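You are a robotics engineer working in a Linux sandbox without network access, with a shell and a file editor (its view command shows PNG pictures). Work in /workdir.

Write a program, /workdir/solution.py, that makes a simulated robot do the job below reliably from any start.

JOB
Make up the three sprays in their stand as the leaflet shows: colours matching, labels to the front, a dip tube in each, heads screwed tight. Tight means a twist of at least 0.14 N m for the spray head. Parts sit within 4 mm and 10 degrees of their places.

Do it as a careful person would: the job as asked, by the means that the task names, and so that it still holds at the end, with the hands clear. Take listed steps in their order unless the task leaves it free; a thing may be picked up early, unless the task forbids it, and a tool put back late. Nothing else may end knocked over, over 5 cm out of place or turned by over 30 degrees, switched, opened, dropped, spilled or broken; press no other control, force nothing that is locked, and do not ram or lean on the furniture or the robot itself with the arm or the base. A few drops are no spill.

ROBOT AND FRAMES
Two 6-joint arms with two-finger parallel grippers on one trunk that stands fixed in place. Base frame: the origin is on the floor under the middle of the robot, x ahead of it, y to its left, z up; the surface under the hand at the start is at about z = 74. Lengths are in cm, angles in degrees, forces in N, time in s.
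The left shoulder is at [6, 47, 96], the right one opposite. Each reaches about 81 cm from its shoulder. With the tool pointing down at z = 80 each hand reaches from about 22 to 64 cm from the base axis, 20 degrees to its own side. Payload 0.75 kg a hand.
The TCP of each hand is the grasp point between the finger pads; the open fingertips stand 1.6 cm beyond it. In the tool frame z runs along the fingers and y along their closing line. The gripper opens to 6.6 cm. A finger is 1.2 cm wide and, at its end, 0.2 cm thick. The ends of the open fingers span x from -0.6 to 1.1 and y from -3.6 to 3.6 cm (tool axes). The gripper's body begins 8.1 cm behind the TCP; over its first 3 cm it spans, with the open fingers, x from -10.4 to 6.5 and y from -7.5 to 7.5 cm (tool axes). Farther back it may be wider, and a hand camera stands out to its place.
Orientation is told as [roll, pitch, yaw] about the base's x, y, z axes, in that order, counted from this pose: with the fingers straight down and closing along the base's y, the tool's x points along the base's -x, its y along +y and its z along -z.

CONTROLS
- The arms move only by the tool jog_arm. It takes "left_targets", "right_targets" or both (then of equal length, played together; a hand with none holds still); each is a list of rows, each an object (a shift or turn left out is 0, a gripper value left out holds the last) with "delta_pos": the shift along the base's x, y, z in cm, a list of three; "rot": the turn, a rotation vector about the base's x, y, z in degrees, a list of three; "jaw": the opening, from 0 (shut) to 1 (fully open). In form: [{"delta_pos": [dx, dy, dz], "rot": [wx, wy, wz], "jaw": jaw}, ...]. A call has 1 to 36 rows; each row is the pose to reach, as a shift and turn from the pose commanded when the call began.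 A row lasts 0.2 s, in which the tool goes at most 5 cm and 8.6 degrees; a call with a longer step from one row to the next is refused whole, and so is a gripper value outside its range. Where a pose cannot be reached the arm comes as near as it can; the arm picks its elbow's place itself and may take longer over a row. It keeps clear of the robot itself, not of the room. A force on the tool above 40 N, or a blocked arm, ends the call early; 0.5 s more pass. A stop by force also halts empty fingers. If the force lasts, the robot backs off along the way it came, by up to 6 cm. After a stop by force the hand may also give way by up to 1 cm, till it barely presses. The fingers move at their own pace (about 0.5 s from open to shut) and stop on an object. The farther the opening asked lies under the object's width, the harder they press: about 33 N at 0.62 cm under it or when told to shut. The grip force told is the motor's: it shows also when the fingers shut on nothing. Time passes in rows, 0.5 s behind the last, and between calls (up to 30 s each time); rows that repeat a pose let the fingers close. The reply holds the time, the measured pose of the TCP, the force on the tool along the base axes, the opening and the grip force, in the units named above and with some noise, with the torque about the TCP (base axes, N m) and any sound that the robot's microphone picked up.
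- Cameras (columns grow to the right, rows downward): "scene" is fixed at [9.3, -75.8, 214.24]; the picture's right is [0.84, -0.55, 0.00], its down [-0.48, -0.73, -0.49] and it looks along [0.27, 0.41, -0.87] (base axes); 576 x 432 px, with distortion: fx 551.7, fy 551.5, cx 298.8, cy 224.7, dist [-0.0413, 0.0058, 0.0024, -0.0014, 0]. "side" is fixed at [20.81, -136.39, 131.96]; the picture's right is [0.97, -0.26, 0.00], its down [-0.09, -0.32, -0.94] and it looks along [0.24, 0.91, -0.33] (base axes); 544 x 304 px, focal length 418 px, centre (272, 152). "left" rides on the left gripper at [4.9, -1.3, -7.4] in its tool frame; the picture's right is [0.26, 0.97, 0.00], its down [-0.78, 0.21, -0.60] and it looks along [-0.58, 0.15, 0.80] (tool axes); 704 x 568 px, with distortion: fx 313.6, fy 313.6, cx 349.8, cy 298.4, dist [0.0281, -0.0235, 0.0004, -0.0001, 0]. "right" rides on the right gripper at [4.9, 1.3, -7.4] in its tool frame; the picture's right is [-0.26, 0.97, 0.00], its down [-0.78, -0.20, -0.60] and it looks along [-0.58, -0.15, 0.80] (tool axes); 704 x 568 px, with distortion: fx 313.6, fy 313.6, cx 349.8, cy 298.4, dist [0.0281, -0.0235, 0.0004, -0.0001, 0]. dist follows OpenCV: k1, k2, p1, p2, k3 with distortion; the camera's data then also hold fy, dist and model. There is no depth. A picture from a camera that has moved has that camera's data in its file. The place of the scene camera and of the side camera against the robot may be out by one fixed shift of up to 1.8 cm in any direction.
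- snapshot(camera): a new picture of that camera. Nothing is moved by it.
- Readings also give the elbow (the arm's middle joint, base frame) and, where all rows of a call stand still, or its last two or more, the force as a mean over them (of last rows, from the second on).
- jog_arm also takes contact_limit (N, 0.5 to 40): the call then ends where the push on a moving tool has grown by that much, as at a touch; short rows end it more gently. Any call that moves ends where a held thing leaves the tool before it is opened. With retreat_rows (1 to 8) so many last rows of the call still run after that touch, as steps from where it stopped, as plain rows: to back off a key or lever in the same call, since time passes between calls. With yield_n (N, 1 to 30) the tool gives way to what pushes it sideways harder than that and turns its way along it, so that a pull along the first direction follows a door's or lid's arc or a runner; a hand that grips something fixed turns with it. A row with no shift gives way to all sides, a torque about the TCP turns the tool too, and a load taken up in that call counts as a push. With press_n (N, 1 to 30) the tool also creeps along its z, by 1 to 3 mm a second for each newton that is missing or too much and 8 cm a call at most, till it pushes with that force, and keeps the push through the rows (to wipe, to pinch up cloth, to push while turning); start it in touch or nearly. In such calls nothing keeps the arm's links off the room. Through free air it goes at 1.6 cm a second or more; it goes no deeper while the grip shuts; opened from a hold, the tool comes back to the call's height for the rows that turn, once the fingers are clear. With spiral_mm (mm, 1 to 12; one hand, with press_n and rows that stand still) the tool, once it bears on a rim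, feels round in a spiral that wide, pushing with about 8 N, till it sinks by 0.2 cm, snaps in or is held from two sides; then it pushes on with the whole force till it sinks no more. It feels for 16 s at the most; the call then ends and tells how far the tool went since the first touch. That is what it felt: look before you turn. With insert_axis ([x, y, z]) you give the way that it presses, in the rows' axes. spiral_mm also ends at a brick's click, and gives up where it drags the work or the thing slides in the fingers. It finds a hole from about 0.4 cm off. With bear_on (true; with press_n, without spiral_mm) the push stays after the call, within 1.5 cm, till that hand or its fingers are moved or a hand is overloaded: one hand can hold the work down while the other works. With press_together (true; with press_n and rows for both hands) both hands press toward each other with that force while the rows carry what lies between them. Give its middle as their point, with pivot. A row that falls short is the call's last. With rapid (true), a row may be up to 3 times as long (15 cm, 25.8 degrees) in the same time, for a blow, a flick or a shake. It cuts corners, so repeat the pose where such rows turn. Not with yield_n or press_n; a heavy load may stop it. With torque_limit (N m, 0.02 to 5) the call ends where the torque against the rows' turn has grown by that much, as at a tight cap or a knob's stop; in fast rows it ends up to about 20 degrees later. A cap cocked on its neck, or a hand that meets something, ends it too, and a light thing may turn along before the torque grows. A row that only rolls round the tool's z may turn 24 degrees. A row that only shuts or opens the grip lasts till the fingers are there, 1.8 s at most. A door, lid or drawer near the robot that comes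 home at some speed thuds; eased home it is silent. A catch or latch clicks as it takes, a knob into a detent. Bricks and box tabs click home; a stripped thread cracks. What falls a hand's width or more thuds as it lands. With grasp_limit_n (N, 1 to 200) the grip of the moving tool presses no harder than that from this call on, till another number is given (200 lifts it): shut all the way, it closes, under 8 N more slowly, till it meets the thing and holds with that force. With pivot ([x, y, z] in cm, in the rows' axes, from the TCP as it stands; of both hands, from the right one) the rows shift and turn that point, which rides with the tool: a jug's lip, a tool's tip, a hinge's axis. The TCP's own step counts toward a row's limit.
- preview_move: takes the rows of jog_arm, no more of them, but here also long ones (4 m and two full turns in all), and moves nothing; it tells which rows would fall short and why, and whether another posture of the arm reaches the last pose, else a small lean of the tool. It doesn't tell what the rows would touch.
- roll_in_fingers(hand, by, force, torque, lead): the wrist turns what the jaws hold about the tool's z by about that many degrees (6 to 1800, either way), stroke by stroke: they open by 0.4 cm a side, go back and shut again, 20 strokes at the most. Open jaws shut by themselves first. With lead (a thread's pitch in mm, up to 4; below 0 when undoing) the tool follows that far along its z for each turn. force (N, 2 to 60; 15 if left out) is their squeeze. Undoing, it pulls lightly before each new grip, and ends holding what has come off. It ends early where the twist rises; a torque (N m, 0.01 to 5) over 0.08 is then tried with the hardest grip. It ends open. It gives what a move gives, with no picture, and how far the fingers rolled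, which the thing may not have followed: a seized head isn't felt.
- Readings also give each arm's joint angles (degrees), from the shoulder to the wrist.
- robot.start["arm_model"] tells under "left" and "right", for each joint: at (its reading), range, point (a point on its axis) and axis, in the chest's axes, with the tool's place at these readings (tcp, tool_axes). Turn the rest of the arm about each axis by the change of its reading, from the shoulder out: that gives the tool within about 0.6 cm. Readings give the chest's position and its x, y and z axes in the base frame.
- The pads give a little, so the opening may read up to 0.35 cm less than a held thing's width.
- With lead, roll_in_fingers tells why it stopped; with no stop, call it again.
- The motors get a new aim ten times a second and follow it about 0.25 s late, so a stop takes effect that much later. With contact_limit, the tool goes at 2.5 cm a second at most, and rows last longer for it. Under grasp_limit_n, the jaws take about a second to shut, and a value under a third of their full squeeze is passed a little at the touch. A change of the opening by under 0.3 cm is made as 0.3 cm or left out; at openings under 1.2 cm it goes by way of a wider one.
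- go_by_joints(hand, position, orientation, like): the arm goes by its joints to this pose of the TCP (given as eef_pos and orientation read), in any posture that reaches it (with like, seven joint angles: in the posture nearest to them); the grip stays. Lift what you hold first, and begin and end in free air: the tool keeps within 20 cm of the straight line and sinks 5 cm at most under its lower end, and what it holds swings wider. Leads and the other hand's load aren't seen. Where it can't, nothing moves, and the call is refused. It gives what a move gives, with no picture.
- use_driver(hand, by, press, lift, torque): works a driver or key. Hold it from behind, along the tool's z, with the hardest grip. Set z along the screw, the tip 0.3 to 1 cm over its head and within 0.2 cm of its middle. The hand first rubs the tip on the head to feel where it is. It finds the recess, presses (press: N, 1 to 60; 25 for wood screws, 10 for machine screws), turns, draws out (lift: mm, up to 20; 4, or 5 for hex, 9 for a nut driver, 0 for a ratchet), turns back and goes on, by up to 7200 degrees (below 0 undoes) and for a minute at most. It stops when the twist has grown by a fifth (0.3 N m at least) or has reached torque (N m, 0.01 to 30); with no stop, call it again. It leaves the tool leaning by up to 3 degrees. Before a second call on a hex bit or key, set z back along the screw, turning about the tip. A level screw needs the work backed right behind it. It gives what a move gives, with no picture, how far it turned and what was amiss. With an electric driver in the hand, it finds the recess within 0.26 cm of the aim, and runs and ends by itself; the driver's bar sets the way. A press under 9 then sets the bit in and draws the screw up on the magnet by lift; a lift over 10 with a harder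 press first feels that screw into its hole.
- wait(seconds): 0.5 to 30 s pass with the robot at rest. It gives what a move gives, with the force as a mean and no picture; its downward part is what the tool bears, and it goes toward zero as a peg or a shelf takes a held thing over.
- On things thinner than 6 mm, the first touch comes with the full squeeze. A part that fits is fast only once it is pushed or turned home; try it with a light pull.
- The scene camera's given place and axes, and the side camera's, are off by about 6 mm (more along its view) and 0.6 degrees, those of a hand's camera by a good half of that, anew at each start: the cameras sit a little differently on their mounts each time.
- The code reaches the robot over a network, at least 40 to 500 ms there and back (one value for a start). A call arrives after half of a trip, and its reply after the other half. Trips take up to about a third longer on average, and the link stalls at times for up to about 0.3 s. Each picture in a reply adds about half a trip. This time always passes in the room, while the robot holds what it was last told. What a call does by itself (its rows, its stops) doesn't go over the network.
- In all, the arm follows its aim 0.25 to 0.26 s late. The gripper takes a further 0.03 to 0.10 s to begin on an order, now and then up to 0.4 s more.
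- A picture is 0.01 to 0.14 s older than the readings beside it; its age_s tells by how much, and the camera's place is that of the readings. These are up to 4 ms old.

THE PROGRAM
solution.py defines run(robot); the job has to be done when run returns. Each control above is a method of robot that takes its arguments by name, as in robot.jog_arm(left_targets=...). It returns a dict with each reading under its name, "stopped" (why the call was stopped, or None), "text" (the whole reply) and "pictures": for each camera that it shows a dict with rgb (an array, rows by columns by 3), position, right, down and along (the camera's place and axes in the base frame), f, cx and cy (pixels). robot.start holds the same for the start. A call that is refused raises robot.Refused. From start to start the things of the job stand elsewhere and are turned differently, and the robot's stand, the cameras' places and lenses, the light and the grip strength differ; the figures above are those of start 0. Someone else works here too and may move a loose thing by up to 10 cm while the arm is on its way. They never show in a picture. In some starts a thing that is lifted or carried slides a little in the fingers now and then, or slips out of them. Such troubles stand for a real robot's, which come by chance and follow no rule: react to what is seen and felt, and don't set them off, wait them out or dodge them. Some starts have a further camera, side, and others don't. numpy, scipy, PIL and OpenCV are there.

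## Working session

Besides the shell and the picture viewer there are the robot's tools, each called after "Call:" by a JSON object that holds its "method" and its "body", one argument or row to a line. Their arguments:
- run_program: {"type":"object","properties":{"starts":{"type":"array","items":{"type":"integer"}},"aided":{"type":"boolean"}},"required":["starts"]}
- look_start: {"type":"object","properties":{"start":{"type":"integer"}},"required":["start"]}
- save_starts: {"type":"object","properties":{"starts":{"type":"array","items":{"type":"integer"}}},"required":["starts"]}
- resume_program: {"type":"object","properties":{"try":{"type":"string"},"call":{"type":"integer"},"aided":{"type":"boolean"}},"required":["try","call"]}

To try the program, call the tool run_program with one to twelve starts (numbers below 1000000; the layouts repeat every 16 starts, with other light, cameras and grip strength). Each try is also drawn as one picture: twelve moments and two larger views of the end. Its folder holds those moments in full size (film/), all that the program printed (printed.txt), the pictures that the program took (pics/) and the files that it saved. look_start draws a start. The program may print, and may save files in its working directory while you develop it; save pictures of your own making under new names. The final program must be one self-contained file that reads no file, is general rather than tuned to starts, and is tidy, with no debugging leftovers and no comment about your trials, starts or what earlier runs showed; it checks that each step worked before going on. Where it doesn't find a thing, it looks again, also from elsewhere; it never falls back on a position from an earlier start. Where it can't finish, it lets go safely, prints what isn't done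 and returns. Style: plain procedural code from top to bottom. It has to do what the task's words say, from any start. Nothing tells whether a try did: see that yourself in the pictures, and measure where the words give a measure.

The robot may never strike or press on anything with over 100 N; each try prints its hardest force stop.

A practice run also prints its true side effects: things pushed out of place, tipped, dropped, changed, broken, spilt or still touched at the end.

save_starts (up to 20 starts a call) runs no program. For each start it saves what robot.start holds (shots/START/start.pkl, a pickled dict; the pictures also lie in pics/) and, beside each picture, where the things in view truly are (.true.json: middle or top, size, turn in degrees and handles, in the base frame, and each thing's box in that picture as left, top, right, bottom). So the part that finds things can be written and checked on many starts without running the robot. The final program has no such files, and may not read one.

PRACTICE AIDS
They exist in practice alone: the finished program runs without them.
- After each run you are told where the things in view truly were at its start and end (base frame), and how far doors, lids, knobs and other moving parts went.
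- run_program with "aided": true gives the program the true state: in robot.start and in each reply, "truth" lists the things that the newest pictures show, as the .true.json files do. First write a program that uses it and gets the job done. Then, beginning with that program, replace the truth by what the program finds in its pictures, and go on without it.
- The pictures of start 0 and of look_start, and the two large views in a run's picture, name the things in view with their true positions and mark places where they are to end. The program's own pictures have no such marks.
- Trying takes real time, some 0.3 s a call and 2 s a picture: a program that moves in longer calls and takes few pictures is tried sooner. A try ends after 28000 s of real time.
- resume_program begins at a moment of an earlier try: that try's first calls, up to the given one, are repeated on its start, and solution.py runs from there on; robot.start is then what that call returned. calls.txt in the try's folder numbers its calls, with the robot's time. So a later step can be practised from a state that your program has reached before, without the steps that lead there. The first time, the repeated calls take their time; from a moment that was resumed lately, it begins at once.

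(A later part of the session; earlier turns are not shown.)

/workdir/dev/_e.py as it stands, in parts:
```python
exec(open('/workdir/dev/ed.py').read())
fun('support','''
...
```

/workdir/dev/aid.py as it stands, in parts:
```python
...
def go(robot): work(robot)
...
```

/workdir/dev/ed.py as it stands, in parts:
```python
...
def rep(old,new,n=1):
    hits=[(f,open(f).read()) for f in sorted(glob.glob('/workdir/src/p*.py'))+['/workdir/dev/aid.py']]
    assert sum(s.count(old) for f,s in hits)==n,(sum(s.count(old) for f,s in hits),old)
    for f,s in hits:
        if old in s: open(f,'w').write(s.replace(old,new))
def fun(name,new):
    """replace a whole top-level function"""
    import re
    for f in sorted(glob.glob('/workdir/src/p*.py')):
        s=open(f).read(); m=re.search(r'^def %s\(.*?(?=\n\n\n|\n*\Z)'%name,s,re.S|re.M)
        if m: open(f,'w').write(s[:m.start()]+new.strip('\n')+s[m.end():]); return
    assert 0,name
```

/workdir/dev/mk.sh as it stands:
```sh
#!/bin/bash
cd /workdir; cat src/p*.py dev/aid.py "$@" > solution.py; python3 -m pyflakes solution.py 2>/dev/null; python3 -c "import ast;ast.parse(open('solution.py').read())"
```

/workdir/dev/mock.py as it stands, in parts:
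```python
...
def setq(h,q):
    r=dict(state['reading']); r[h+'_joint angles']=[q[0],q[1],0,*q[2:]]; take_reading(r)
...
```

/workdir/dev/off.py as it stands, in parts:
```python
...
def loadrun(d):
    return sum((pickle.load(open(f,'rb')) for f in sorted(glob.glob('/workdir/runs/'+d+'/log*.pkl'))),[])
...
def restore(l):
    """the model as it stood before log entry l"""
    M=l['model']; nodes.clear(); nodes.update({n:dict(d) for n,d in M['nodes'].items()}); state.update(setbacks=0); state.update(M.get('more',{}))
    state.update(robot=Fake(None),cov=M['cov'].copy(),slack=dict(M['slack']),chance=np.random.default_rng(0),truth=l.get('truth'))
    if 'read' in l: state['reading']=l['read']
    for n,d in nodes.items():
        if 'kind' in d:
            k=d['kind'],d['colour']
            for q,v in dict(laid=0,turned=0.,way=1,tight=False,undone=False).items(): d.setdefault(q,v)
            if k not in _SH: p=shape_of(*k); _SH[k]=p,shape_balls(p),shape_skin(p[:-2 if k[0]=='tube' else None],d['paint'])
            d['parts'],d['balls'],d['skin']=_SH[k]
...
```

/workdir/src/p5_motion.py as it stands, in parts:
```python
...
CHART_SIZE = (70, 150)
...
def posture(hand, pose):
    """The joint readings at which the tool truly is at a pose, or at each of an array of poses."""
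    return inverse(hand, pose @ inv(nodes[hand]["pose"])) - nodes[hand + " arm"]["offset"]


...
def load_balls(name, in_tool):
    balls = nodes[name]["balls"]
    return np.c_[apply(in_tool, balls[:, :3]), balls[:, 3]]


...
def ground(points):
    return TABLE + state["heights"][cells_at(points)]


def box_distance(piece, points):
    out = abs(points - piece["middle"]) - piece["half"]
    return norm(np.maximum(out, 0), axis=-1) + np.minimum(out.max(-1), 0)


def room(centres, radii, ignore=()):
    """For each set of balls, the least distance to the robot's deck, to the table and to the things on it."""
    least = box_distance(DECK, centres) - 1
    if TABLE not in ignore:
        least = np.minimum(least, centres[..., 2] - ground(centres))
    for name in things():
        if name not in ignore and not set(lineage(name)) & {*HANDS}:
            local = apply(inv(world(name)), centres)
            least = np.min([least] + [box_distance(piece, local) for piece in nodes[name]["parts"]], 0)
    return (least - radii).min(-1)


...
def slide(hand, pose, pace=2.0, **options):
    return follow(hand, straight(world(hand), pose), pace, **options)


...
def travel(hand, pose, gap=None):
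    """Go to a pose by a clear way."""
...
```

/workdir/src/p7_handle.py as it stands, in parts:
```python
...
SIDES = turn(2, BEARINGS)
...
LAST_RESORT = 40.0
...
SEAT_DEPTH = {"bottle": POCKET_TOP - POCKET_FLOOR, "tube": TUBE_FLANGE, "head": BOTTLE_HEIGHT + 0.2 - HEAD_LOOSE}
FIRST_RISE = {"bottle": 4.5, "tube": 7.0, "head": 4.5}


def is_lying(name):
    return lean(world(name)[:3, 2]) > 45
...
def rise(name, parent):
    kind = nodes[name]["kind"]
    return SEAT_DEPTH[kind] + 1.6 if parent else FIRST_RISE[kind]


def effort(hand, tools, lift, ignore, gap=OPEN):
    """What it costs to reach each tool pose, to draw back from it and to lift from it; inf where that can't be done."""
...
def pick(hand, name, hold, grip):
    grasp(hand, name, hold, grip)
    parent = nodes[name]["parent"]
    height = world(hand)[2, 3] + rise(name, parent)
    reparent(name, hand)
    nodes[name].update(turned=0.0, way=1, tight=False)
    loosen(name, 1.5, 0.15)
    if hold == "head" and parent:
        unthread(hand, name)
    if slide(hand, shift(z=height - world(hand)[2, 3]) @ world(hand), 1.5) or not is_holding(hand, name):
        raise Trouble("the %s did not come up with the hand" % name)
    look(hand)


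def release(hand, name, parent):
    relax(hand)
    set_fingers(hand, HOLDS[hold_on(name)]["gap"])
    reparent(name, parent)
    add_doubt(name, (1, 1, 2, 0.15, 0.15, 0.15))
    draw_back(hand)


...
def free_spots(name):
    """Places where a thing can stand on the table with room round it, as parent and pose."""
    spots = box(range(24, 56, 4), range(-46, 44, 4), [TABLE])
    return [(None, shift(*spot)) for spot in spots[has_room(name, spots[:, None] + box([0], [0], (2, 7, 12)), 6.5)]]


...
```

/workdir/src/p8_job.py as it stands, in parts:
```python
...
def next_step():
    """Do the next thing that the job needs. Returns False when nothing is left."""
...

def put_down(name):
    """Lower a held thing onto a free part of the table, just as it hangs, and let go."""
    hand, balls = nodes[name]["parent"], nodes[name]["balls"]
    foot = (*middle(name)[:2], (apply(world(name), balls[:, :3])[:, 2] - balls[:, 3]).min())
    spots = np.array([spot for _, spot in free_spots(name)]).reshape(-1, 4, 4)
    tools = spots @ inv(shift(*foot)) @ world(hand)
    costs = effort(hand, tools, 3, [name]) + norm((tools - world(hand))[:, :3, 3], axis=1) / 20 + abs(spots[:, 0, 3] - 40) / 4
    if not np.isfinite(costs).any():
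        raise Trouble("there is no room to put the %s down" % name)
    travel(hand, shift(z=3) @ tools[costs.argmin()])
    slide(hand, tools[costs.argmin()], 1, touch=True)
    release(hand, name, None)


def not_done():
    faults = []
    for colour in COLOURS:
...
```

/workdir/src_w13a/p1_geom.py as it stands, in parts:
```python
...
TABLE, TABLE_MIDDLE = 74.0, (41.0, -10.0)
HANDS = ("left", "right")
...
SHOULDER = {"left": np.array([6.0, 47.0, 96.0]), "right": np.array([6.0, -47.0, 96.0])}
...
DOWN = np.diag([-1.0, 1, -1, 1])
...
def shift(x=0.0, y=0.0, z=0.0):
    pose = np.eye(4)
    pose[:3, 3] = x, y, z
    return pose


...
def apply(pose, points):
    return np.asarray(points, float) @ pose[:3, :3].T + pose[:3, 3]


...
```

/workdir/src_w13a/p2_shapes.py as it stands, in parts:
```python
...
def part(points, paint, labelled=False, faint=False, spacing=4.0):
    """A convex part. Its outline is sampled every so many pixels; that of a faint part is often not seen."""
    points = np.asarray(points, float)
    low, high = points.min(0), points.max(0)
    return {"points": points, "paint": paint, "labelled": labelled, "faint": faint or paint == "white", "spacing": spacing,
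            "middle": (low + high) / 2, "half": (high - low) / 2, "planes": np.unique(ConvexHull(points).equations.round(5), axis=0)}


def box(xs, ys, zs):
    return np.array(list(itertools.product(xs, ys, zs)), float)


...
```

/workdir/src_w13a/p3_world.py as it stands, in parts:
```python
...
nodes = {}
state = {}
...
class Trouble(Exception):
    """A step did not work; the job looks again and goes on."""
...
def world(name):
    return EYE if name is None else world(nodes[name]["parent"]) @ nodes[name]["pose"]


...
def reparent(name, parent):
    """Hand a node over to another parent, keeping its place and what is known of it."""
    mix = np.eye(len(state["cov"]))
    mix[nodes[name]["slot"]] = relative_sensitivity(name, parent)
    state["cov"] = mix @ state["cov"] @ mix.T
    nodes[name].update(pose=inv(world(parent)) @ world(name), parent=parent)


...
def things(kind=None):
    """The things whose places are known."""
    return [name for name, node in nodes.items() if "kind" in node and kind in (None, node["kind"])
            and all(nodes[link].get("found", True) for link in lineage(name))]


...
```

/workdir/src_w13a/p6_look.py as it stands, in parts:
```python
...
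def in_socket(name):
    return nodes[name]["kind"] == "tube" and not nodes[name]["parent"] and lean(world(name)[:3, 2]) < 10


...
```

```bash
cd /workdir && sed -n 60,170p src/p3_world.py; cat src/p6_look.py; sed -n 1,30p src/p2_shapes.py
```

```text
def correct(sense, prior, step, posterior):
    """Spread a measured step, whose covariance went from prior to posterior, over all nodes."""
    gain = state["cov"] @ sense.T @ inv(prior)
    change = gain @ step
    cov = state["cov"] - gain @ (prior - posterior) @ gain.T
    state["cov"] = (cov + cov.T) / 2
    for node in nodes.values():
        if "offset" in node:
            node["offset"] = node["offset"] + change[node["slot"]]
            node["pose"] = forward(node["hand"], joints(node["hand"]) + node["offset"])
        else:
            node["pose"] = node["pose"] @ nudge(change[node["slot"]])


def constrain(name, base, pose, doubt):
    """Tell the model that a node lies at pose in base, give or take doubt."""
    sense = relative_sensitivity(name, base)
    prior = sense @ state["cov"] @ sense.T + 1e-8 * np.eye(6)
    gain = prior @ inv(prior + np.diag(np.square(doubt)))
    correct(sense, prior, gain @ difference(inv(world(base)) @ world(name), pose), prior - gain @ prior)


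def reparent(name, parent):
    """Hand a node over to another parent, keeping its place and what is known of it."""
    mix = np.eye(len(state["cov"]))
    mix[nodes[name]["slot"]] = relative_sensitivity(name, parent)
    state["cov"] = mix @ state["cov"] @ mix.T
    nodes[name].update(pose=inv(world(parent)) @ world(name), parent=parent)


def remember():
    return {name: dict(node) for name, node in nodes.items()}, state["cov"].copy(), state["reading"]


def recall(memory):
    for name, node in memory[0].items():
        nodes[name].update(node)
    state.update(cov=memory[1].copy(), reading=memory[2])


def things(kind=None):
    """The things whose places are known."""
    return [name for name, node in nodes.items() if "kind" in node and kind in (None, node["kind"])
            and all(nodes[link].get("found", True) for link in lineage(name))]


def lost():
    return [name for name, node in nodes.items() if "kind" in node and name not in things()]


def family(name):
    return [other for other in things() if name in lineage(other)]


def held(hand):
    return next((name for name in things() if nodes[name]["parent"] == hand), None)


def joints(hand):
    return np.array(state["reading"][hand + "_joint angles"])[[0, 1, 3, 4, 5, 6]]


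def finger_gap(hand):
    return state["reading"][hand + "_finger_gap"]


def take_reading(reply):
    """Follow the arms' readings; what was known of a hand's small errors fades as it moves."""
    state["reading"] = reply
    for hand in HANDS:
        arm, node = nodes[hand + " arm"], nodes[hand]
        pose = forward(hand, joints(hand) + arm["offset"])
        moved = difference(arm["pose"], pose)
        keep = math.exp(-norm(moved[:3]) / 150 - norm(moved[3:]) / 40)
        arm["pose"], node["pose"] = pose, nudge(keep * difference(EYE, node["pose"]))
        state["cov"][node["slot"]] *= keep
        state["cov"][:, node["slot"]] *= keep
        add_doubt(hand, HAND_DOUBT * math.sqrt(1 - keep ** 2))


def variety(shape):
    """Random costs that grow with the recent setbacks, so that what failed is tried another way."""
    return state["chance"].uniform(0, min(state["setbacks"], 3), shape)


def camera_pose(picture):
    pose = shift(*picture["position"])
    left, _, right = np.linalg.svd(np.array([picture["right"], picture["down"], picture["along"]]).T)
    pose[:3, :3] = left @ right
    return pose


def begin(robot):
    nodes.clear()
    state.update(robot=robot, reading=robot.start, cov=np.zeros((0, 0)), slack={hand: np.zeros(6) for hand in HANDS},
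                 chance=np.random.default_rng(0), heights=np.zeros(CHART_SIZE), setbacks=0)
    for hand in HANDS:
        pose = forward(hand, joints(hand))
        add_node(hand + " arm", None, pose, JOINT_DOUBT, hand=hand, offset=np.zeros(6))
        add_node(hand, hand + " arm", EYE, HAND_DOUBT)
        add_node(hand + " camera", hand, inv(pose) @ camera_pose(robot.start["pictures"][hand]), (0.3,) * 6)


# ---------------------------------------------------------------- looking

FIT_FLOOR = np.diag([0.2, 0.2, 0.2, 0.03, 0.03, 0.05]) ** 2


def in_socket(name):
    return nodes[name]["kind"] == "tube" and not nodes[name]["parent"] and lean(world(name)[:3, 2]) < 10


def track(view, name, reach=36):
    """Fit a thing or a hand in a view and correct the model by it. Returns the fit, or None if it is out of sight."""
    parts = finger_shape(finger_gap(name)) if name in HANDS else nodes[name]["parts"][:-2 if in_socket(name) else None]
    sense = relative_sensitivity(name, view["camera"])
    prior = sense @ state["cov"] @ sense.T + FIT_FLOOR
    result = fit(view, parts, inv(world(view["camera"])) @ world(name), prior, screens(view, [name]), reach)
    if result:
        result["sound"] = result["share"] > 0.55 and result["surprise"] < 6
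        if result["sound"]:
            correct(sense, prior, result["step"], result["cov"])
            if nodes[name].get("kind") in ("stand", "bottle"):
                nodes[name]["front"] += front_vote(view, name)
    return result


def unsettle(name, frame, doubt):
    """Allow for a thing to have moved, by a doubt that is given in the axes of frame."""
    spread = adjoint(inv(world(name)) @ frame) * doubt
    state["cov"][nodes[name]["slot"], nodes[name]["slot"]] += spread @ spread.T


def middle(name):
    return apply(world(name), nodes[name]["skin"][0].mean(0))


def loosen(name, angle, distance):
    """Allow for a thing to have turned and slid in the ways that its place lets it."""
    parent = nodes[name]["parent"]
    if parent in HANDS:
        unsettle(name, world(parent), (0.5, angle, 0.8 if nodes[name]["hold"] == "head" else angle / 2, distance, 0.08, distance))
    elif parent:
        add_doubt(name, (0.3, 0.3, angle * (1.5 if nodes[name]["kind"] == "head" else 0.3), 0.05, 0.05, 0.05))
    else:
        unsettle(name, shift(*middle(name)), (angle / 30, angle / 30, angle, distance, distance, 0.01))


def slips(name):
    """Poses that a thing may have got to unnoticed: the stand slides along itself, a bottle turns, a held thing swings."""
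    node = nodes[name]
    moves = {"stand": [shift(x) for x in (2, -2, 4, -4)], "bottle": [turn(2, 25), turn(2, -25)]}.get(node["kind"], [])
    swings = (8, -8, 16, -16, 26, -26, 40, -40, 55, -55, 70, -70) if node["parent"] in HANDS else ()
    return [node["pose"] @ move for move in [EYE] + moves] + [shift(z=1) @ turn(1, angle) @ shift(z=-1) @ node["pose"] for angle in swings]


def is_whole(result):
    return bool(result and result["sound"] and result["weakest"] > 0.15)


def follow_up(view, name):
    """Track a thing; if its outline is not all there, see whether it fits much better a little farther off."""
    before, poses = remember(), slips(name)
    first = best = track(view, name)
    if not first or is_whole(first) and (name != held(view["hand"]) or first["missed"] < 5):
        return first
    after, bar = remember(), max(1.15 * first["good"] - first["missed"], 0) + 15
    for pose in poses:
        recall(before)
        nodes[name]["pose"] = pose
        loosen(name, 8, 0.5 if nodes[name]["parent"] else 1)
        result = track(view, name)
        if is_whole(result) and not result["patchy"] and result["good"] > 1.1 * first["good"] + 10 and result["good"] - result["missed"] > bar:
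            best, after, bar = result, remember(), result["good"] - result["missed"]
    recall(after)
    return best


def colours_at(view, name, points):
    """The colours at points of a thing, in its own axes; NaN where they are out of sight."""
    points = apply(world(name), points)
    pixels, shown = locate(view, points)
    points = apply(inv(world(view["camera"])), points)
    for piece, pose, polygon in screens(view, [name]):
        shown &= (depth_inside(polygon, pixels) < -3) | (entry_depth(piece, pose, points / points[:, 2:]) > points[:, 2])
    return np.where(shown[:, None], sample(view["image"], pixels), np.nan)


def front_vote(view, name):
    """Above 0 if the view shows that the front of a bottle or of the stand faces -y, below 0 if it faces +y."""
    eye = apply(inv(world(name)), world(view["camera"])[:3, 3]) - (0, 0, 4)
    side, weight = np.sign(eye[1]), ramp(abs(eye[1]) / norm(eye), 0.25, 0.5) * ramp(norm(eye), 90, 40)
    if name == "stand":
        colours = colours_at(view, name, box(np.add.outer((-PITCH, 0, PITCH), (-1.5, 0, 1.5)).ravel(), [2.55 * side], [2.65]))
        votes = np.max([likeness(colour, colours) for colour in COLOURS], 0) - 0.4
    else:
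        # The front label has a dark band where the back one is white, and is white where the back one has its bar code.
        shades = colours_at(view, name, box(np.linspace(-1.2, 1.2, 9), [1.87 * side], (4.3, 4.7, 7.9, 8.3))).min(1).reshape(9, 2, 2).mean(2)
        votes = np.clip(np.log((shades[:, 0] + 10) / (shades[:, 1] + 10)) - 0.15, -0.6, 0.6)
    return -side * weight * np.nansum(votes) / 4


def flip(name):
    """Take a thing to stand the other way round."""
    mix = np.eye(len(state["cov"]))
    mix[nodes[name]["slot"], nodes[name]["slot"]] = adjoint(turn(2, 180))
    state["cov"] = mix @ state["cov"] @ mix.T
    nodes[name].update(pose=nodes[name]["pose"] @ turn(2, 180), front=-nodes[name]["front"])


def photograph(hand):
    take_reading(state["robot"].wait(seconds=0.5))
    view = make_view(hand, state["robot"].snapshot(camera=hand)["pictures"][hand])
    if finger_gap(hand) > 6 and nodes[hand].get("sightings", 0) < 3:
        result = track(view, hand)
        nodes[hand]["sightings"] = nodes[hand].get("sightings", 0) + bool(result and result["sound"])
    return view


def look(hand):
    """Take a picture with a hand's camera and correct the model by all that it shows. Returns the fits."""
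    view = photograph(hand)
    return {name: follow_up(view, name) for kind in KINDS for name in things(kind)}


def seen(fits, name):
    return bool(fits[name] and fits[name]["sound"])


def is_there(all_fits, name):
    """Whether some picture shows a thing; for a bottle that they all hide, the stand that holds it will do."""
    hidden = nodes[name]["parent"] == "stand" and not any(missed(fits, name) for fits in all_fits)
    return any(seen(fits, name) or hidden and seen(fits, "stand") for fits in all_fits)


def missed(fits, name):
    return bool(fits[name] and not fits[name]["sound"] and fits[name]["missed"] > 15)


def viewpoints(hand, point, bearings, slopes, ignore, axis):
    """Tool poses from which the hand's camera has a clear sight of a point, at best along an axis, and the cost of each."""
    bearing, slope, roll = np.repeat(box(bearings, slopes, range(0, 360, 30)), 3, 0).T
    distance = np.resize((21, 28, 36), len(roll))
    cameras = shift(*point) @ turn(2, bearing) @ turn(1, 90 + slope) @ turn(2, roll)
    cameras[:, :3, 3] -= cameras[:, :3, 2] * distance[:, None]
    tools = cameras @ turn(0, -15) @ inv(nodes[hand + " camera"]["pose"])
    postures = posture(hand, tools)
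    good = leeway(postures) > 4
    if held(hand) or not good.any():
        return tools, np.full(len(tools), np.inf)
    tools, postures, cameras = tools[good], postures[good], cameras[good]
    free = clearance(hand, postures, hand_balls(OPEN))
    sight = room(point + (cameras[:, None, :3, 3] - point) * np.linspace(0.15, 1, 12)[:, None], 0, [*ignore, TABLE])
    costs = 3 * ramp(free, 6, 2) + 6 * ramp(sight, 2.5, 0) + distance[good] / 5 + norm((postures - joints(hand)) * JOINT_SWEEP, axis=1) / 50
    # Rolled on its side, the camera has its own fingers before upright things.
    costs += 2 * cameras[:, 2, 0] ** 2 - 4 * abs(cameras[:, :3, 2] @ axis) + variety(len(costs))
    if held(OTHER[hand]) in things("tube"):
        # A tube shows well against the table, but hardly against a wall.
        behind = point + cameras[:, :3, 2] * (TABLE - 3 - point[2]) / cameras[:, 2, 2:3]
        costs += 3 * ramp((abs(behind[:, :2] - TABLE_MIDDLE) - (20, 52)).max(1), -3, 8)
    return tools, np.where(free > 2, costs, np.inf)


def go_and_see(hands, point, bearings, slopes, ignore, axis=(0, 0, 0)):
    """Take the hand that suits best to a viewpoint. Returns that hand, or None if there is no viewpoint."""
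    options = []
    for hand in hands:
        tools, costs = viewpoints(hand, point, bearings, slopes, ignore, axis)
        options += [(costs[k], hand, tools[k]) for k in np.argsort(costs)[:3] if np.isfinite(costs[k])]
    for _, hand, tool in sorted(options, key=lambda option: option[0]):
        postures = route(hand, posture(hand, tool))
        if postures and not jog(hand, postures, gap=OPEN):
            return hand
    return None


# ---------------------------------------------------------------- shapes
# A shape is a list of convex parts, each with the paint that its outline is recognised by.

KINDS = ("stand", "bottle", "head", "tube")
COLOURS = ("blue", "green", "pink")
PITCH, SOCKET_PITCH = 11.2, 7.35
POCKET_FLOOR, POCKET_TOP = 1.2, 4.2
BOTTLE_HEIGHT, TUBE_FLANGE = 14.2, 13.25
TUBE_SEAT = shift(z=BOTTLE_HEIGHT - TUBE_FLANGE)
HEAD_LOOSE, HEAD_TIGHT, THREAD = 13.4, 12.6, 720.0


def part(points, paint, labelled=False, faint=False, spacing=4.0):
    """A convex part. Its outline is sampled every so many pixels; that of a faint part is often not seen."""
    points = np.asarray(points, float)
    low, high = points.min(0), points.max(0)
    return {"points": points, "paint": paint, "labelled": labelled, "faint": faint or paint == "white", "spacing": spacing,
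            "middle": (low + high) / 2, "half": (high - low) / 2, "planes": np.unique(ConvexHull(points).equations.round(5), axis=0)}


def box(xs, ys, zs):
    return np.array(list(itertools.product(xs, ys, zs)), float)


def lathe(*sections, count=32):
    """Points round the z axis; a section is (z, radius) or (z, x radius, y radius, squareness)."""
    angles = np.arange(count) * 2 * np.pi / count
    circle = np.c_[np.cos(angles), np.sin(angles)]
    rings = []
    for z, *size in sections:
```

```bash
cd /workdir && cat > /tmp/e.py <<'E'
exec(open('/workdir/dev/ed.py').read())
rep('heights=np.zeros(CHART_SIZE), setbacks=0)','heights=np.zeros(CHART_SIZE), posts=[], setbacks=0)')
rep('''        least = np.minimum(least, centres[..., 2] - ground(centres))
''','''        least = np.minimum(least, centres[..., 2] - ground(centres))
    for post in state["posts"]:
        least = np.minimum(least, box_distance(post, centres))
''')
rep('''FIRST_RISE = {"bottle": 4.5, "tube": 7.0, "head": 4.5}
''','''FIRST_RISE = {"bottle": 4.5, "tube": 7.0, "head": 4.5}
# The heights of the sockets that the tubes stand in at first, and of the pegs that the heads sit on.
POSTS = {"tube": 6.0, "head": 3.4}
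''')
rep('''    height = world(hand)[2, 3] + rise(name, parent)
    reparent(name, hand)
''','''    height, (x, y, z) = world(hand)[2, 3] + rise(name, parent), world(name)[:3, 3]
    if in_socket(name) or hold == "head" and not parent and z > TABLE + 1.5:
        state["posts"].append(part(box((x - 1.2, x + 1.2), (y - 1.2, y + 1.2), (TABLE, TABLE + POSTS[hold])), None))
    reparent(name, hand)
''')
fun('put_down','''def put_down(name):
    """Lower a held thing onto a free part of the table, as it hangs or else with the fingers straight down, and let go."""
    hand, balls = nodes[name]["parent"], load_balls(name, nodes[name]["pose"])
    spots, options = np.array([spot for _, spot in free_spots(name)]).reshape(-1, 4, 4), []
    for k, tool in enumerate([world(hand), *(SIDES[::6] @ DOWN)]):
        centres = apply(tool, balls[:, :3])
        tools = spots @ inv(shift(*centres.mean(0)[:2], (centres[:, 2] - balls[:, 3]).min())) @ tool
        costs = effort(hand, tools, 3, [name]) + norm((tools - world(hand))[:, :3, 3], axis=1) / 20 + abs(spots[:, 0, 3] - 40) / 4
        options += [(cost + LAST_RESORT * (k > 0), pose) for cost, pose in zip(costs, tools) if np.isfinite(cost)]
    if not options:
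        raise Trouble("there is no room to put the %s down" % name)
    tool = min(options, key=lambda option: option[0])[1]
    travel(hand, shift(z=3) @ tool)
    slide(hand, tool, 1, touch=True)
    release(hand, name, None)
''')
E
python3 /tmp/e.py; sed -i "s/state.update(setbacks=0); /state.update(setbacks=0,posts=[]); /" dev/off.py; grep -n "more" dev/aid.py; grep -n "def put_down" -A22 src/p8_job.py; dev/n.sh 027_start176 | cut -c1-200 | grep -B12 -A8 'c397' | head -40; dev/n.sh 027_start171 | cut -c1-200 | head -24
```

```text
18:def snap_model(): return dict(nodes={n:{k:v for k,v in d.items() if k not in('parts','balls','skin')}|({'tints':np.median(d['tints'],0)[None].repeat(300,0)} if 'tints' in d else {}) for n,d in nodes.items()},cov=state['cov'].copy(),slack=dict(state['slack']),more={k:state[k] for k in('heights','free','setbacks') if k in state})
260:def put_down(name):
261-    """Lower a held thing onto a free part of the table, as it hangs or else with the fingers straight down, and let go."""
262-    hand, balls = nodes[name]["parent"], load_balls(name, nodes[name]["pose"])
263-    spots, options = np.array([spot for _, spot in free_spots(name)]).reshape(-1, 4, 4), []
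264-    for k, tool in enumerate([world(hand), *(SIDES[::6] @ DOWN)]):
265-        centres = apply(tool, balls[:, :3])
266-        tools = spots @ inv(shift(*centres.mean(0)[:2], (centres[:, 2] - balls[:, 3]).min())) @ tool
267-        costs = effort(hand, tools, 3, [name]) + norm((tools - world(hand))[:, :3, 3], axis=1) / 20 + abs(spots[:, 0, 3] - 40) / 4
268-        options += [(cost + LAST_RESORT * (k > 0), pose) for cost, pose in zip(costs, tools) if np.isfinite(cost)]
269-    if not options:
270-        raise Trouble("there is no room to put the %s down" % name)
271-    tool = min(options, key=lambda option: option[0])[1]
272-    travel(hand, shift(z=3) @ tool)
273-    slide(hand, tool, 1, touch=True)
274-    release(hand, name, None)
275-
276-
277-def not_done():
278-    faults = []
279-    for colour in COLOURS:
280-        bottle, head = colour + " bottle", colour + " head"
281-        if not bottle_is_set(bottle):
282-            faults.append("the %s is not in its pocket with its label to the front" % bottle)
c372 t642 lowered dip tube 2 [-0.05  0.07 -0.13 -0.04 -0.04  9.22] True
        true [38.2, -11.8, 92.6] y-123.0 t0 z[85.4, 99.8] | est-true [-0.44 -0.13 -0.02] y-177.9 t0.2
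   #104 c376 r is_in_line<lower<place<place: s(105 0.98 0.3) gb(56 0.96 1.0) dt2(36 1.00 0.1)
c376 t648 lowered dip tube 2 [-0.44 -0.16  0.16  0.13 -0.29 -0.03] True
        true [38.3, -11.7, 83.4] y-123.0 t0 z[76.2, 90.6] | est-true [-0.28 -0.23 -0.07] y-177.5 t0.6
   #105 c381 r place<place: s(119 0.98 0.4) gb(35 0.97 0.1) pb(33 0.97 0.3) bh(17 0.29 0.1) dt2(45 1.00 0.4) dt3(26 1.00 0.6)
c381 t654 placed dip tube 2 [ 0.09 -0.03  0.32  0.02 -0.07  0.  ]
        true [38.3, -11.7, 83.4] y-122.0 t0 z[76.2, 90.6] | est-true [-0.45 -0.22 -0.05] y-178.4 t0.1
c381 t654 carry dip tube 1 left tube to blue bottle [0. 0.] cost 2.0 tilt -15
   #106 c385 l aim<grasp<pick<pick: s(26 1.00 0.1) dt1(72 0.97 0.6)
   #107 c390 l aim<grasp<pick<pick: s(13 0.92 0.1) dt1(90 0.98 0.6)
   #108 c396 l pick<pick: s(55 0.98 0.8) dt1(136 0.97 1.4)
c397 t678 STOP stopped in row 15 (left hand): the held thing left the tool; the commanded pose is now the measured one
c397 t683 TROUBLE the left hand was stopped on its way
work<next_step<carry<place<stage<travel<
c424 t726 placed dip tube 1 surveyed [53.59 18.14 75.24] lean 89
        true [49.5, 19.8, 75.1] y-112.0 t89 z[73.7, 76.5] | est-true [-0.04 -0.35  0.01] y-175.1 t88.7
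c424 t726 carry dip tube 1 left tube to None [54. 21.] cost 45.2 tilt -90
   #117 c428 l aim<grasp<pick<pick: dt1(113 0.95 0.7)
   #118 c433 l aim<grasp<pick<pick: dt1(136 0.92 1.0)
   #119 c438 l aim<grasp<pick<pick: dt1(140 0.93 0.9)
   #120 c443 l aim<grasp<pick<pick: dt1(134 0.91 0.8)
c27 t37 pull right 0 10 [46.64 -5.65] to [ 35.97 -19.53] yaw 50 cost 11.1 left 0.0 tilt 0
   #8 c30 r aim<grasp<pull<draw_stand_closer: s(340 0.81 0.6)
   #9 c33 r aim<grasp<pull<draw_stand_closer: s(329 0.81 2.2)
c35 t82 pulled [-0.59 -0.88 -0.  ] [14.9, 15.9, -11.1] 4.93 None
c36 t84 pulled [ 0.07 -0.1  -0.  ] [14.4, 15.7, -12.1] 4.93 None
   #10 c42 r pull<draw_stand_closer: s(295 0.94 2.5) gh(32 0.91 0.3) ph(59 0.85 0.5)
c42 t90 pull right 2 8 [ 37.62 -17.47] to [ 32.11 -13.05] yaw 87 cost 4.8 left 0.0 tilt 8
   #11 c45 r aim<grasp<pull<draw_stand_closer: s(217 0.66 2.2)
   #12 c48 r aim<grasp<pull<draw_stand_closer: s(220 0.36 0.9)
c49 t100 gap 0.0 [ 0.4  -0.3  -0.3  -0.14 -0.1   0.01]
c49 t100 TROUBLE the fingers did not close on the stand
work<next_step<draw_stand_closer<pull<grasp<
c78 t140 pull right 1 5 [ 42.08 -12.73] to [ 35.15 -16.73] yaw 50 cost 10.9 left 0.0 tilt 0
   #21 c81 r aim<grasp<pull<draw_stand_closer: s(281 0.78 0.4)
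   #22 c84 r aim<grasp<pull<draw_stand_closer: s(277 0.89 3.1)
   #23 c87 r aim<grasp<pull<draw_stand_closer: s(278 0.87 2.0)
c89 t161 pulled [-0.6  -0.02  0.  ] [17.8, 13.7, -13.0] 4.93 None
   #24 c95 r pull<draw_stand_closer: s(256 0.82 0.7) bb(46 1.00 0.5) gh(114 0.91 0.7) dt2(12 0.96 0.2) dt3(25 0.98 0.4)
c95 t167 pull right 2 7 [ 36.29 -16.07] to [ 31.54 -12.61] yaw 82 cost 4.5 left 0.0 tilt 8
   #25 c98 r aim<grasp<pull<draw_stand_closer: s(208 0.75 0.3)
   #26 c101 r aim<grasp<pull<draw_stand_closer: s(219 0.75 2.3)
c103 t180 pulled [-0.08  0.77  0.  ] [6.0, 5.3, -4.0] 5.03 None
   #27 c109 r pull<draw_stand_closer: s(339 0.87 1.6)
c109 t187 carry blue bottle left bottle to None [44. -2.] cost 7.8 tilt -22
```

```bash
cd /workdir && sed -i "s/more={k:state\[k\] for k in('heights','free','setbacks') if k in state})/more={k:state[k] for k in('heights','free','setbacks') if k in state}|{'posts':list(state['posts'])})/" dev/aid.py && (python3 dev/mock.py 0 1 2 3 4 5 6 7 > /tmp/n0.txt 2>&1 & python3 dev/mock.py 8 9 10 11 12 13 14 15 > /tmp/n1.txt 2>&1; wait); cat /tmp/n0.txt /tmp/n1.txt | grep -E 'TROUBLE|done|Error' ; cat /tmp/n0.txt /tmp/n1.txt | grep carry | awk '{c=$(NF-2); if(c>12) print}' | cut -c1-150; cat dev/stage.py; cat dev/ml.py
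```

```text
  done t738 looks 156 cpu 23 over 0.0
  done t762 looks 157 cpu 20 over 0.0
  done t715 looks 151 cpu 27 over 0.0
  done t815 looks 169 cpu 31 over 0.0
  done t916 looks 179 cpu 65 over 6.1
  done t1009 looks 206 cpu 29 over 0.0
  done t708 looks 147 cpu 21 over 0.0
  done t740 looks 156 cpu 23 over 0.0
  done t771 looks 159 cpu 21 over 0.0
  done t799 looks 175 cpu 56 over 0.6
  done t845 looks 177 cpu 25 over 0.1
  done t765 looks 155 cpu 20 over 0.0
  done t782 looks 157 cpu 23 over 0.0
  done t758 looks 154 cpu 21 over 0.1
  done t718 looks 149 cpu 19 over 0.0
  done t772 looks 154 cpu 22 over 0.0
  t135 carry green bottle left body to None [30. 35.] cost 23.3 tilt 90
  t287 carry dip tube 3 left tube to pink bottle [0. 0.] cost 12.4 tilt 8
  t207 carry blue bottle left body to None [57.5  33.94] cost 23.5 tilt 90
  t98 carry blue bottle right bottle to None [ 40. -22.] cost 15.9 tilt 60
  t84 carry pink bottle right body to None [ 60.06 -15.5 ] cost 21.6 tilt 75
  t217 carry pink bottle right body to None [ 57.5  -25.94] cost 40.4 tilt 75
  t251 carry pink bottle right bottle to None [ 52. -34.] cost 13.8 tilt 60
  t47 carry blue bottle left body to None [30. 35.] cost 20.1 tilt 75


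# ---- practice only: lay a tube or head on the table so that the recovery gets exercised
STAGED=[]; GIVEN=set(); SINCE=[0]
_place=place
def stage(hand,name):
    rng=np.random.default_rng(int(state['reading']['time_s']*100)); B=nodes[name]['balls']; tube=nodes[name]['kind']=='tube'
    goal=middle('stand'); here=middle(name)
    for k in range(4000):
        spot=here+rng.uniform(0,1.1)*(goal-here)+rng.normal(size=3)*7
        if not 28<spot[0]<54: continue
        R=turn(2,rng.uniform(0,360))@(turn(1,rng.choice([-1,1])*rng.uniform(55,75)) if tube else turn(0,rng.choice([-1,1])*rng.uniform(33,45)))@DOWN@nodes[name]['pose']
        Q=apply(R,B[:,:3]); pose=shift(spot[0]-Q[:,0].mean(),spot[1]-Q[:,1].mean(),TABLE-(Q[:,2]-B[:,3]).min())@R
        pose=shift(z=ground(apply(pose,B[:,:3])).max()-TABLE+.5)@pose; Q=apply(pose,B[:,:3]); tool=pose@inv(nodes[name]['pose'])
        if ground(Q).max()>TABLE or room(Q,B[:,3],[name,TABLE])<2 or not effort(hand,tool[None],4,[name])[0]<4: continue
        if not route(hand,posture(hand,shift(z=4)@tool)): continue
        park(OTHER[hand]); travel(hand,shift(z=4)@tool); slide(hand,tool,1,touch=True); release(hand,name,None)
        nodes[name]['found']=False; SINCE[0]=0
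        raise Trouble('STAGED %s at %s'%(name,spot[:2]))
def place(hand,name,parent,pose):
    kind=nodes[name]['kind']
    if kind in('tube','head') and name not in STAGED and sum(nodes[n].get('kind')==kind for n in STAGED)<(1 if kind=='tube' else 2) and not any(kind in n for n in GIVEN):
        STAGED.append(name); stage(hand,name)
    return _place(hand,name,parent,pose)
_survey=survey
def survey():
    SINCE[0]+=1
    if STAGED and SINCE[0]>5:
        for n in STAGED:
            if n not in GIVEN and not nodes[n]['parent']: note('TROUBLE','GIVEN UP',n); GIVEN.add(n); del nodes[n]['kind']; SINCE[0]=0
    _survey()
    for n in STAGED:
        if n in things() and not nodes[n]['parent']: note('placed',n,'surveyed',middle(n),'lean %.0f'%lean(world(n)[:3,2]))
_moves=open_moves
def open_moves(): return [m for m in _moves() if m[0] not in GIVEN]
"""python3 dev/ml.py kind seed count : a thing lying at a random place, mock"""
import sys; A=sys.argv[:]; sys.argv[0]='x'
exec(open('/workdir/dev/mock.py').read())
kind=A[1]; rng=np.random.default_rng(int(A[2])); LG=[]
def note(*a):
    if a[0]=='carry': LG.append('%s %s>%s %s'%(a[2][0],a[3],a[5] or np.round(a[6]),a[7]))
runs=['022_start%d'%k for k in (99,101,106,108,96,104)]
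S=[]
for r in runs:
    L=loadrun(r)
    for l in L:
        N=l['model']['nodes']
        if kind=='bottle' and sum(d.get('kind')=='bottle' and d['parent']=='stand' for d in N.values())==3: break
        if kind!='bottle' and l['tag'].startswith('aim<grasp') and sum(d.get('kind')=='tube' and str(d['parent']).endswith('bottle') for d in N.values())==3: break
    S.append(l)
bad=0
for k in range(int(A[3])):
    restore(S[k%len(S)]); state['looks']=0
    n=things(kind)[rng.integers(3)]
    if kind=='head': n=open_moves()[0][0]
    while True:
        pose=shift(rng.uniform(24,56),rng.uniform(-50,35) if kind!='head' else rng.uniform(-55,10),TABLE)@turn(2,rng.uniform(0,360))@shift(0,7 if kind!='head' else 3)@RESTS[kind][1][0]@turn(2,180*rng.integers(2)*(kind!='tube'))
        B=nodes[n]['balls']; P_=apply(pose,B[:,:3])
        if room(P_,B[:,3],[n,TABLE])>0 and P_[:,0].min()>19 and ground(P_).max()<75: break
    pose=shift(z=ground(P_).max()-TABLE)@pose
    reset_node(n,None,pose,np.zeros(6)); LG.clear(); c=middle(n); t0=time.time(); res='ok'
    try:
        for i in range(30):
            next_step()
            if (head_is_set(n) if kind=='head' else all(nodes[t]['parent'] for t in things(kind))): break
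        else: res='LOOP'
    except Trouble as e: res='TROUBLE %s'%e
    bad+=res!='ok'
    print(k,np.round(c[:2]),'dir %.0f room %.1f'%(heading(pose[:3,2]),room(P_,B[:,3],[n,TABLE])),res,'%.0fs'%(time.time()-t0),' | '.join(LG),flush=True)
print('bad',bad)
```

```bash
cd /workdir && cat > /tmp/r2.py <<'E'
import sys
A=sys.argv[1:]
exec(open('/workdir/dev/mock.py').read())
for a in A:
    r,i=a.split(':'); L=loadrun('027_start'+r); restore(L[8]); posts=[]
    P0={n:world(n)[:3,3] for n in things('tube')+things('head')}
    restore(L[int(i)]); state['looks']=0; state['setbacks']=0
    for n,(x,y,z) in P0.items():
        if 'kind' not in nodes[n] or norm(world(n)[:3,3]-(x,y,z))>3: state['posts'].append(part(box((x-1.2,x+1.2),(y-1.2,y+1.2),(TABLE,TABLE+POSTS[n.split()[1]])),None))
    print('==',a,len(state['posts']))
    for h in HANDS: setq(h,posture(h,shift(28, SHOULDER[h][1], 106) @ DOWN))
    try:
        for k in range(4): next_step()
    except Trouble as e: print('TROUBLE',e,traceback.format_exc(limit=-3))
E
(python3 /tmp/r2.py 165:147 167:141 162:206 > /tmp/m0.txt 2>&1 & python3 /tmp/r2.py 163:257 171:243 > /tmp/m1.txt 2>&1; wait); cat /tmp/m0.txt /tmp/m1.txt
```

```text
== 165:147 3
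  t747 carry dip tube 3 left tube to blue bottle [0. 0.] cost 27.3 tilt -60
  t789 carry pink head right head to pink bottle [0. 0.] cost 0.5 tilt 0
== 167:141 3
  t775 carry dip tube 1 left tube to blue bottle [0. 0.] cost 28.1 tilt 60
  t816 carry pink head right head to pink bottle [0. 0.] cost 0.5 tilt 0
== 162:206 5
  t1054 carry green head right collar to green bottle [0. 0.] cost 23.3 tilt 60
== 163:257 6
  t1592 carry green head right collar to green bottle [0. 0.] cost 81.7 tilt -60
== 171:243 5
  t1352 carry green head right collar to green bottle [0. 0.] cost 22.2 tilt -60
```

```bash
cd /workdir && dev/mk.sh dev/stage.py && python3 -c "import ast;ast.parse(open('solution.py').read())" && wc -l solution.py
```

```text
2160 solution.py
```

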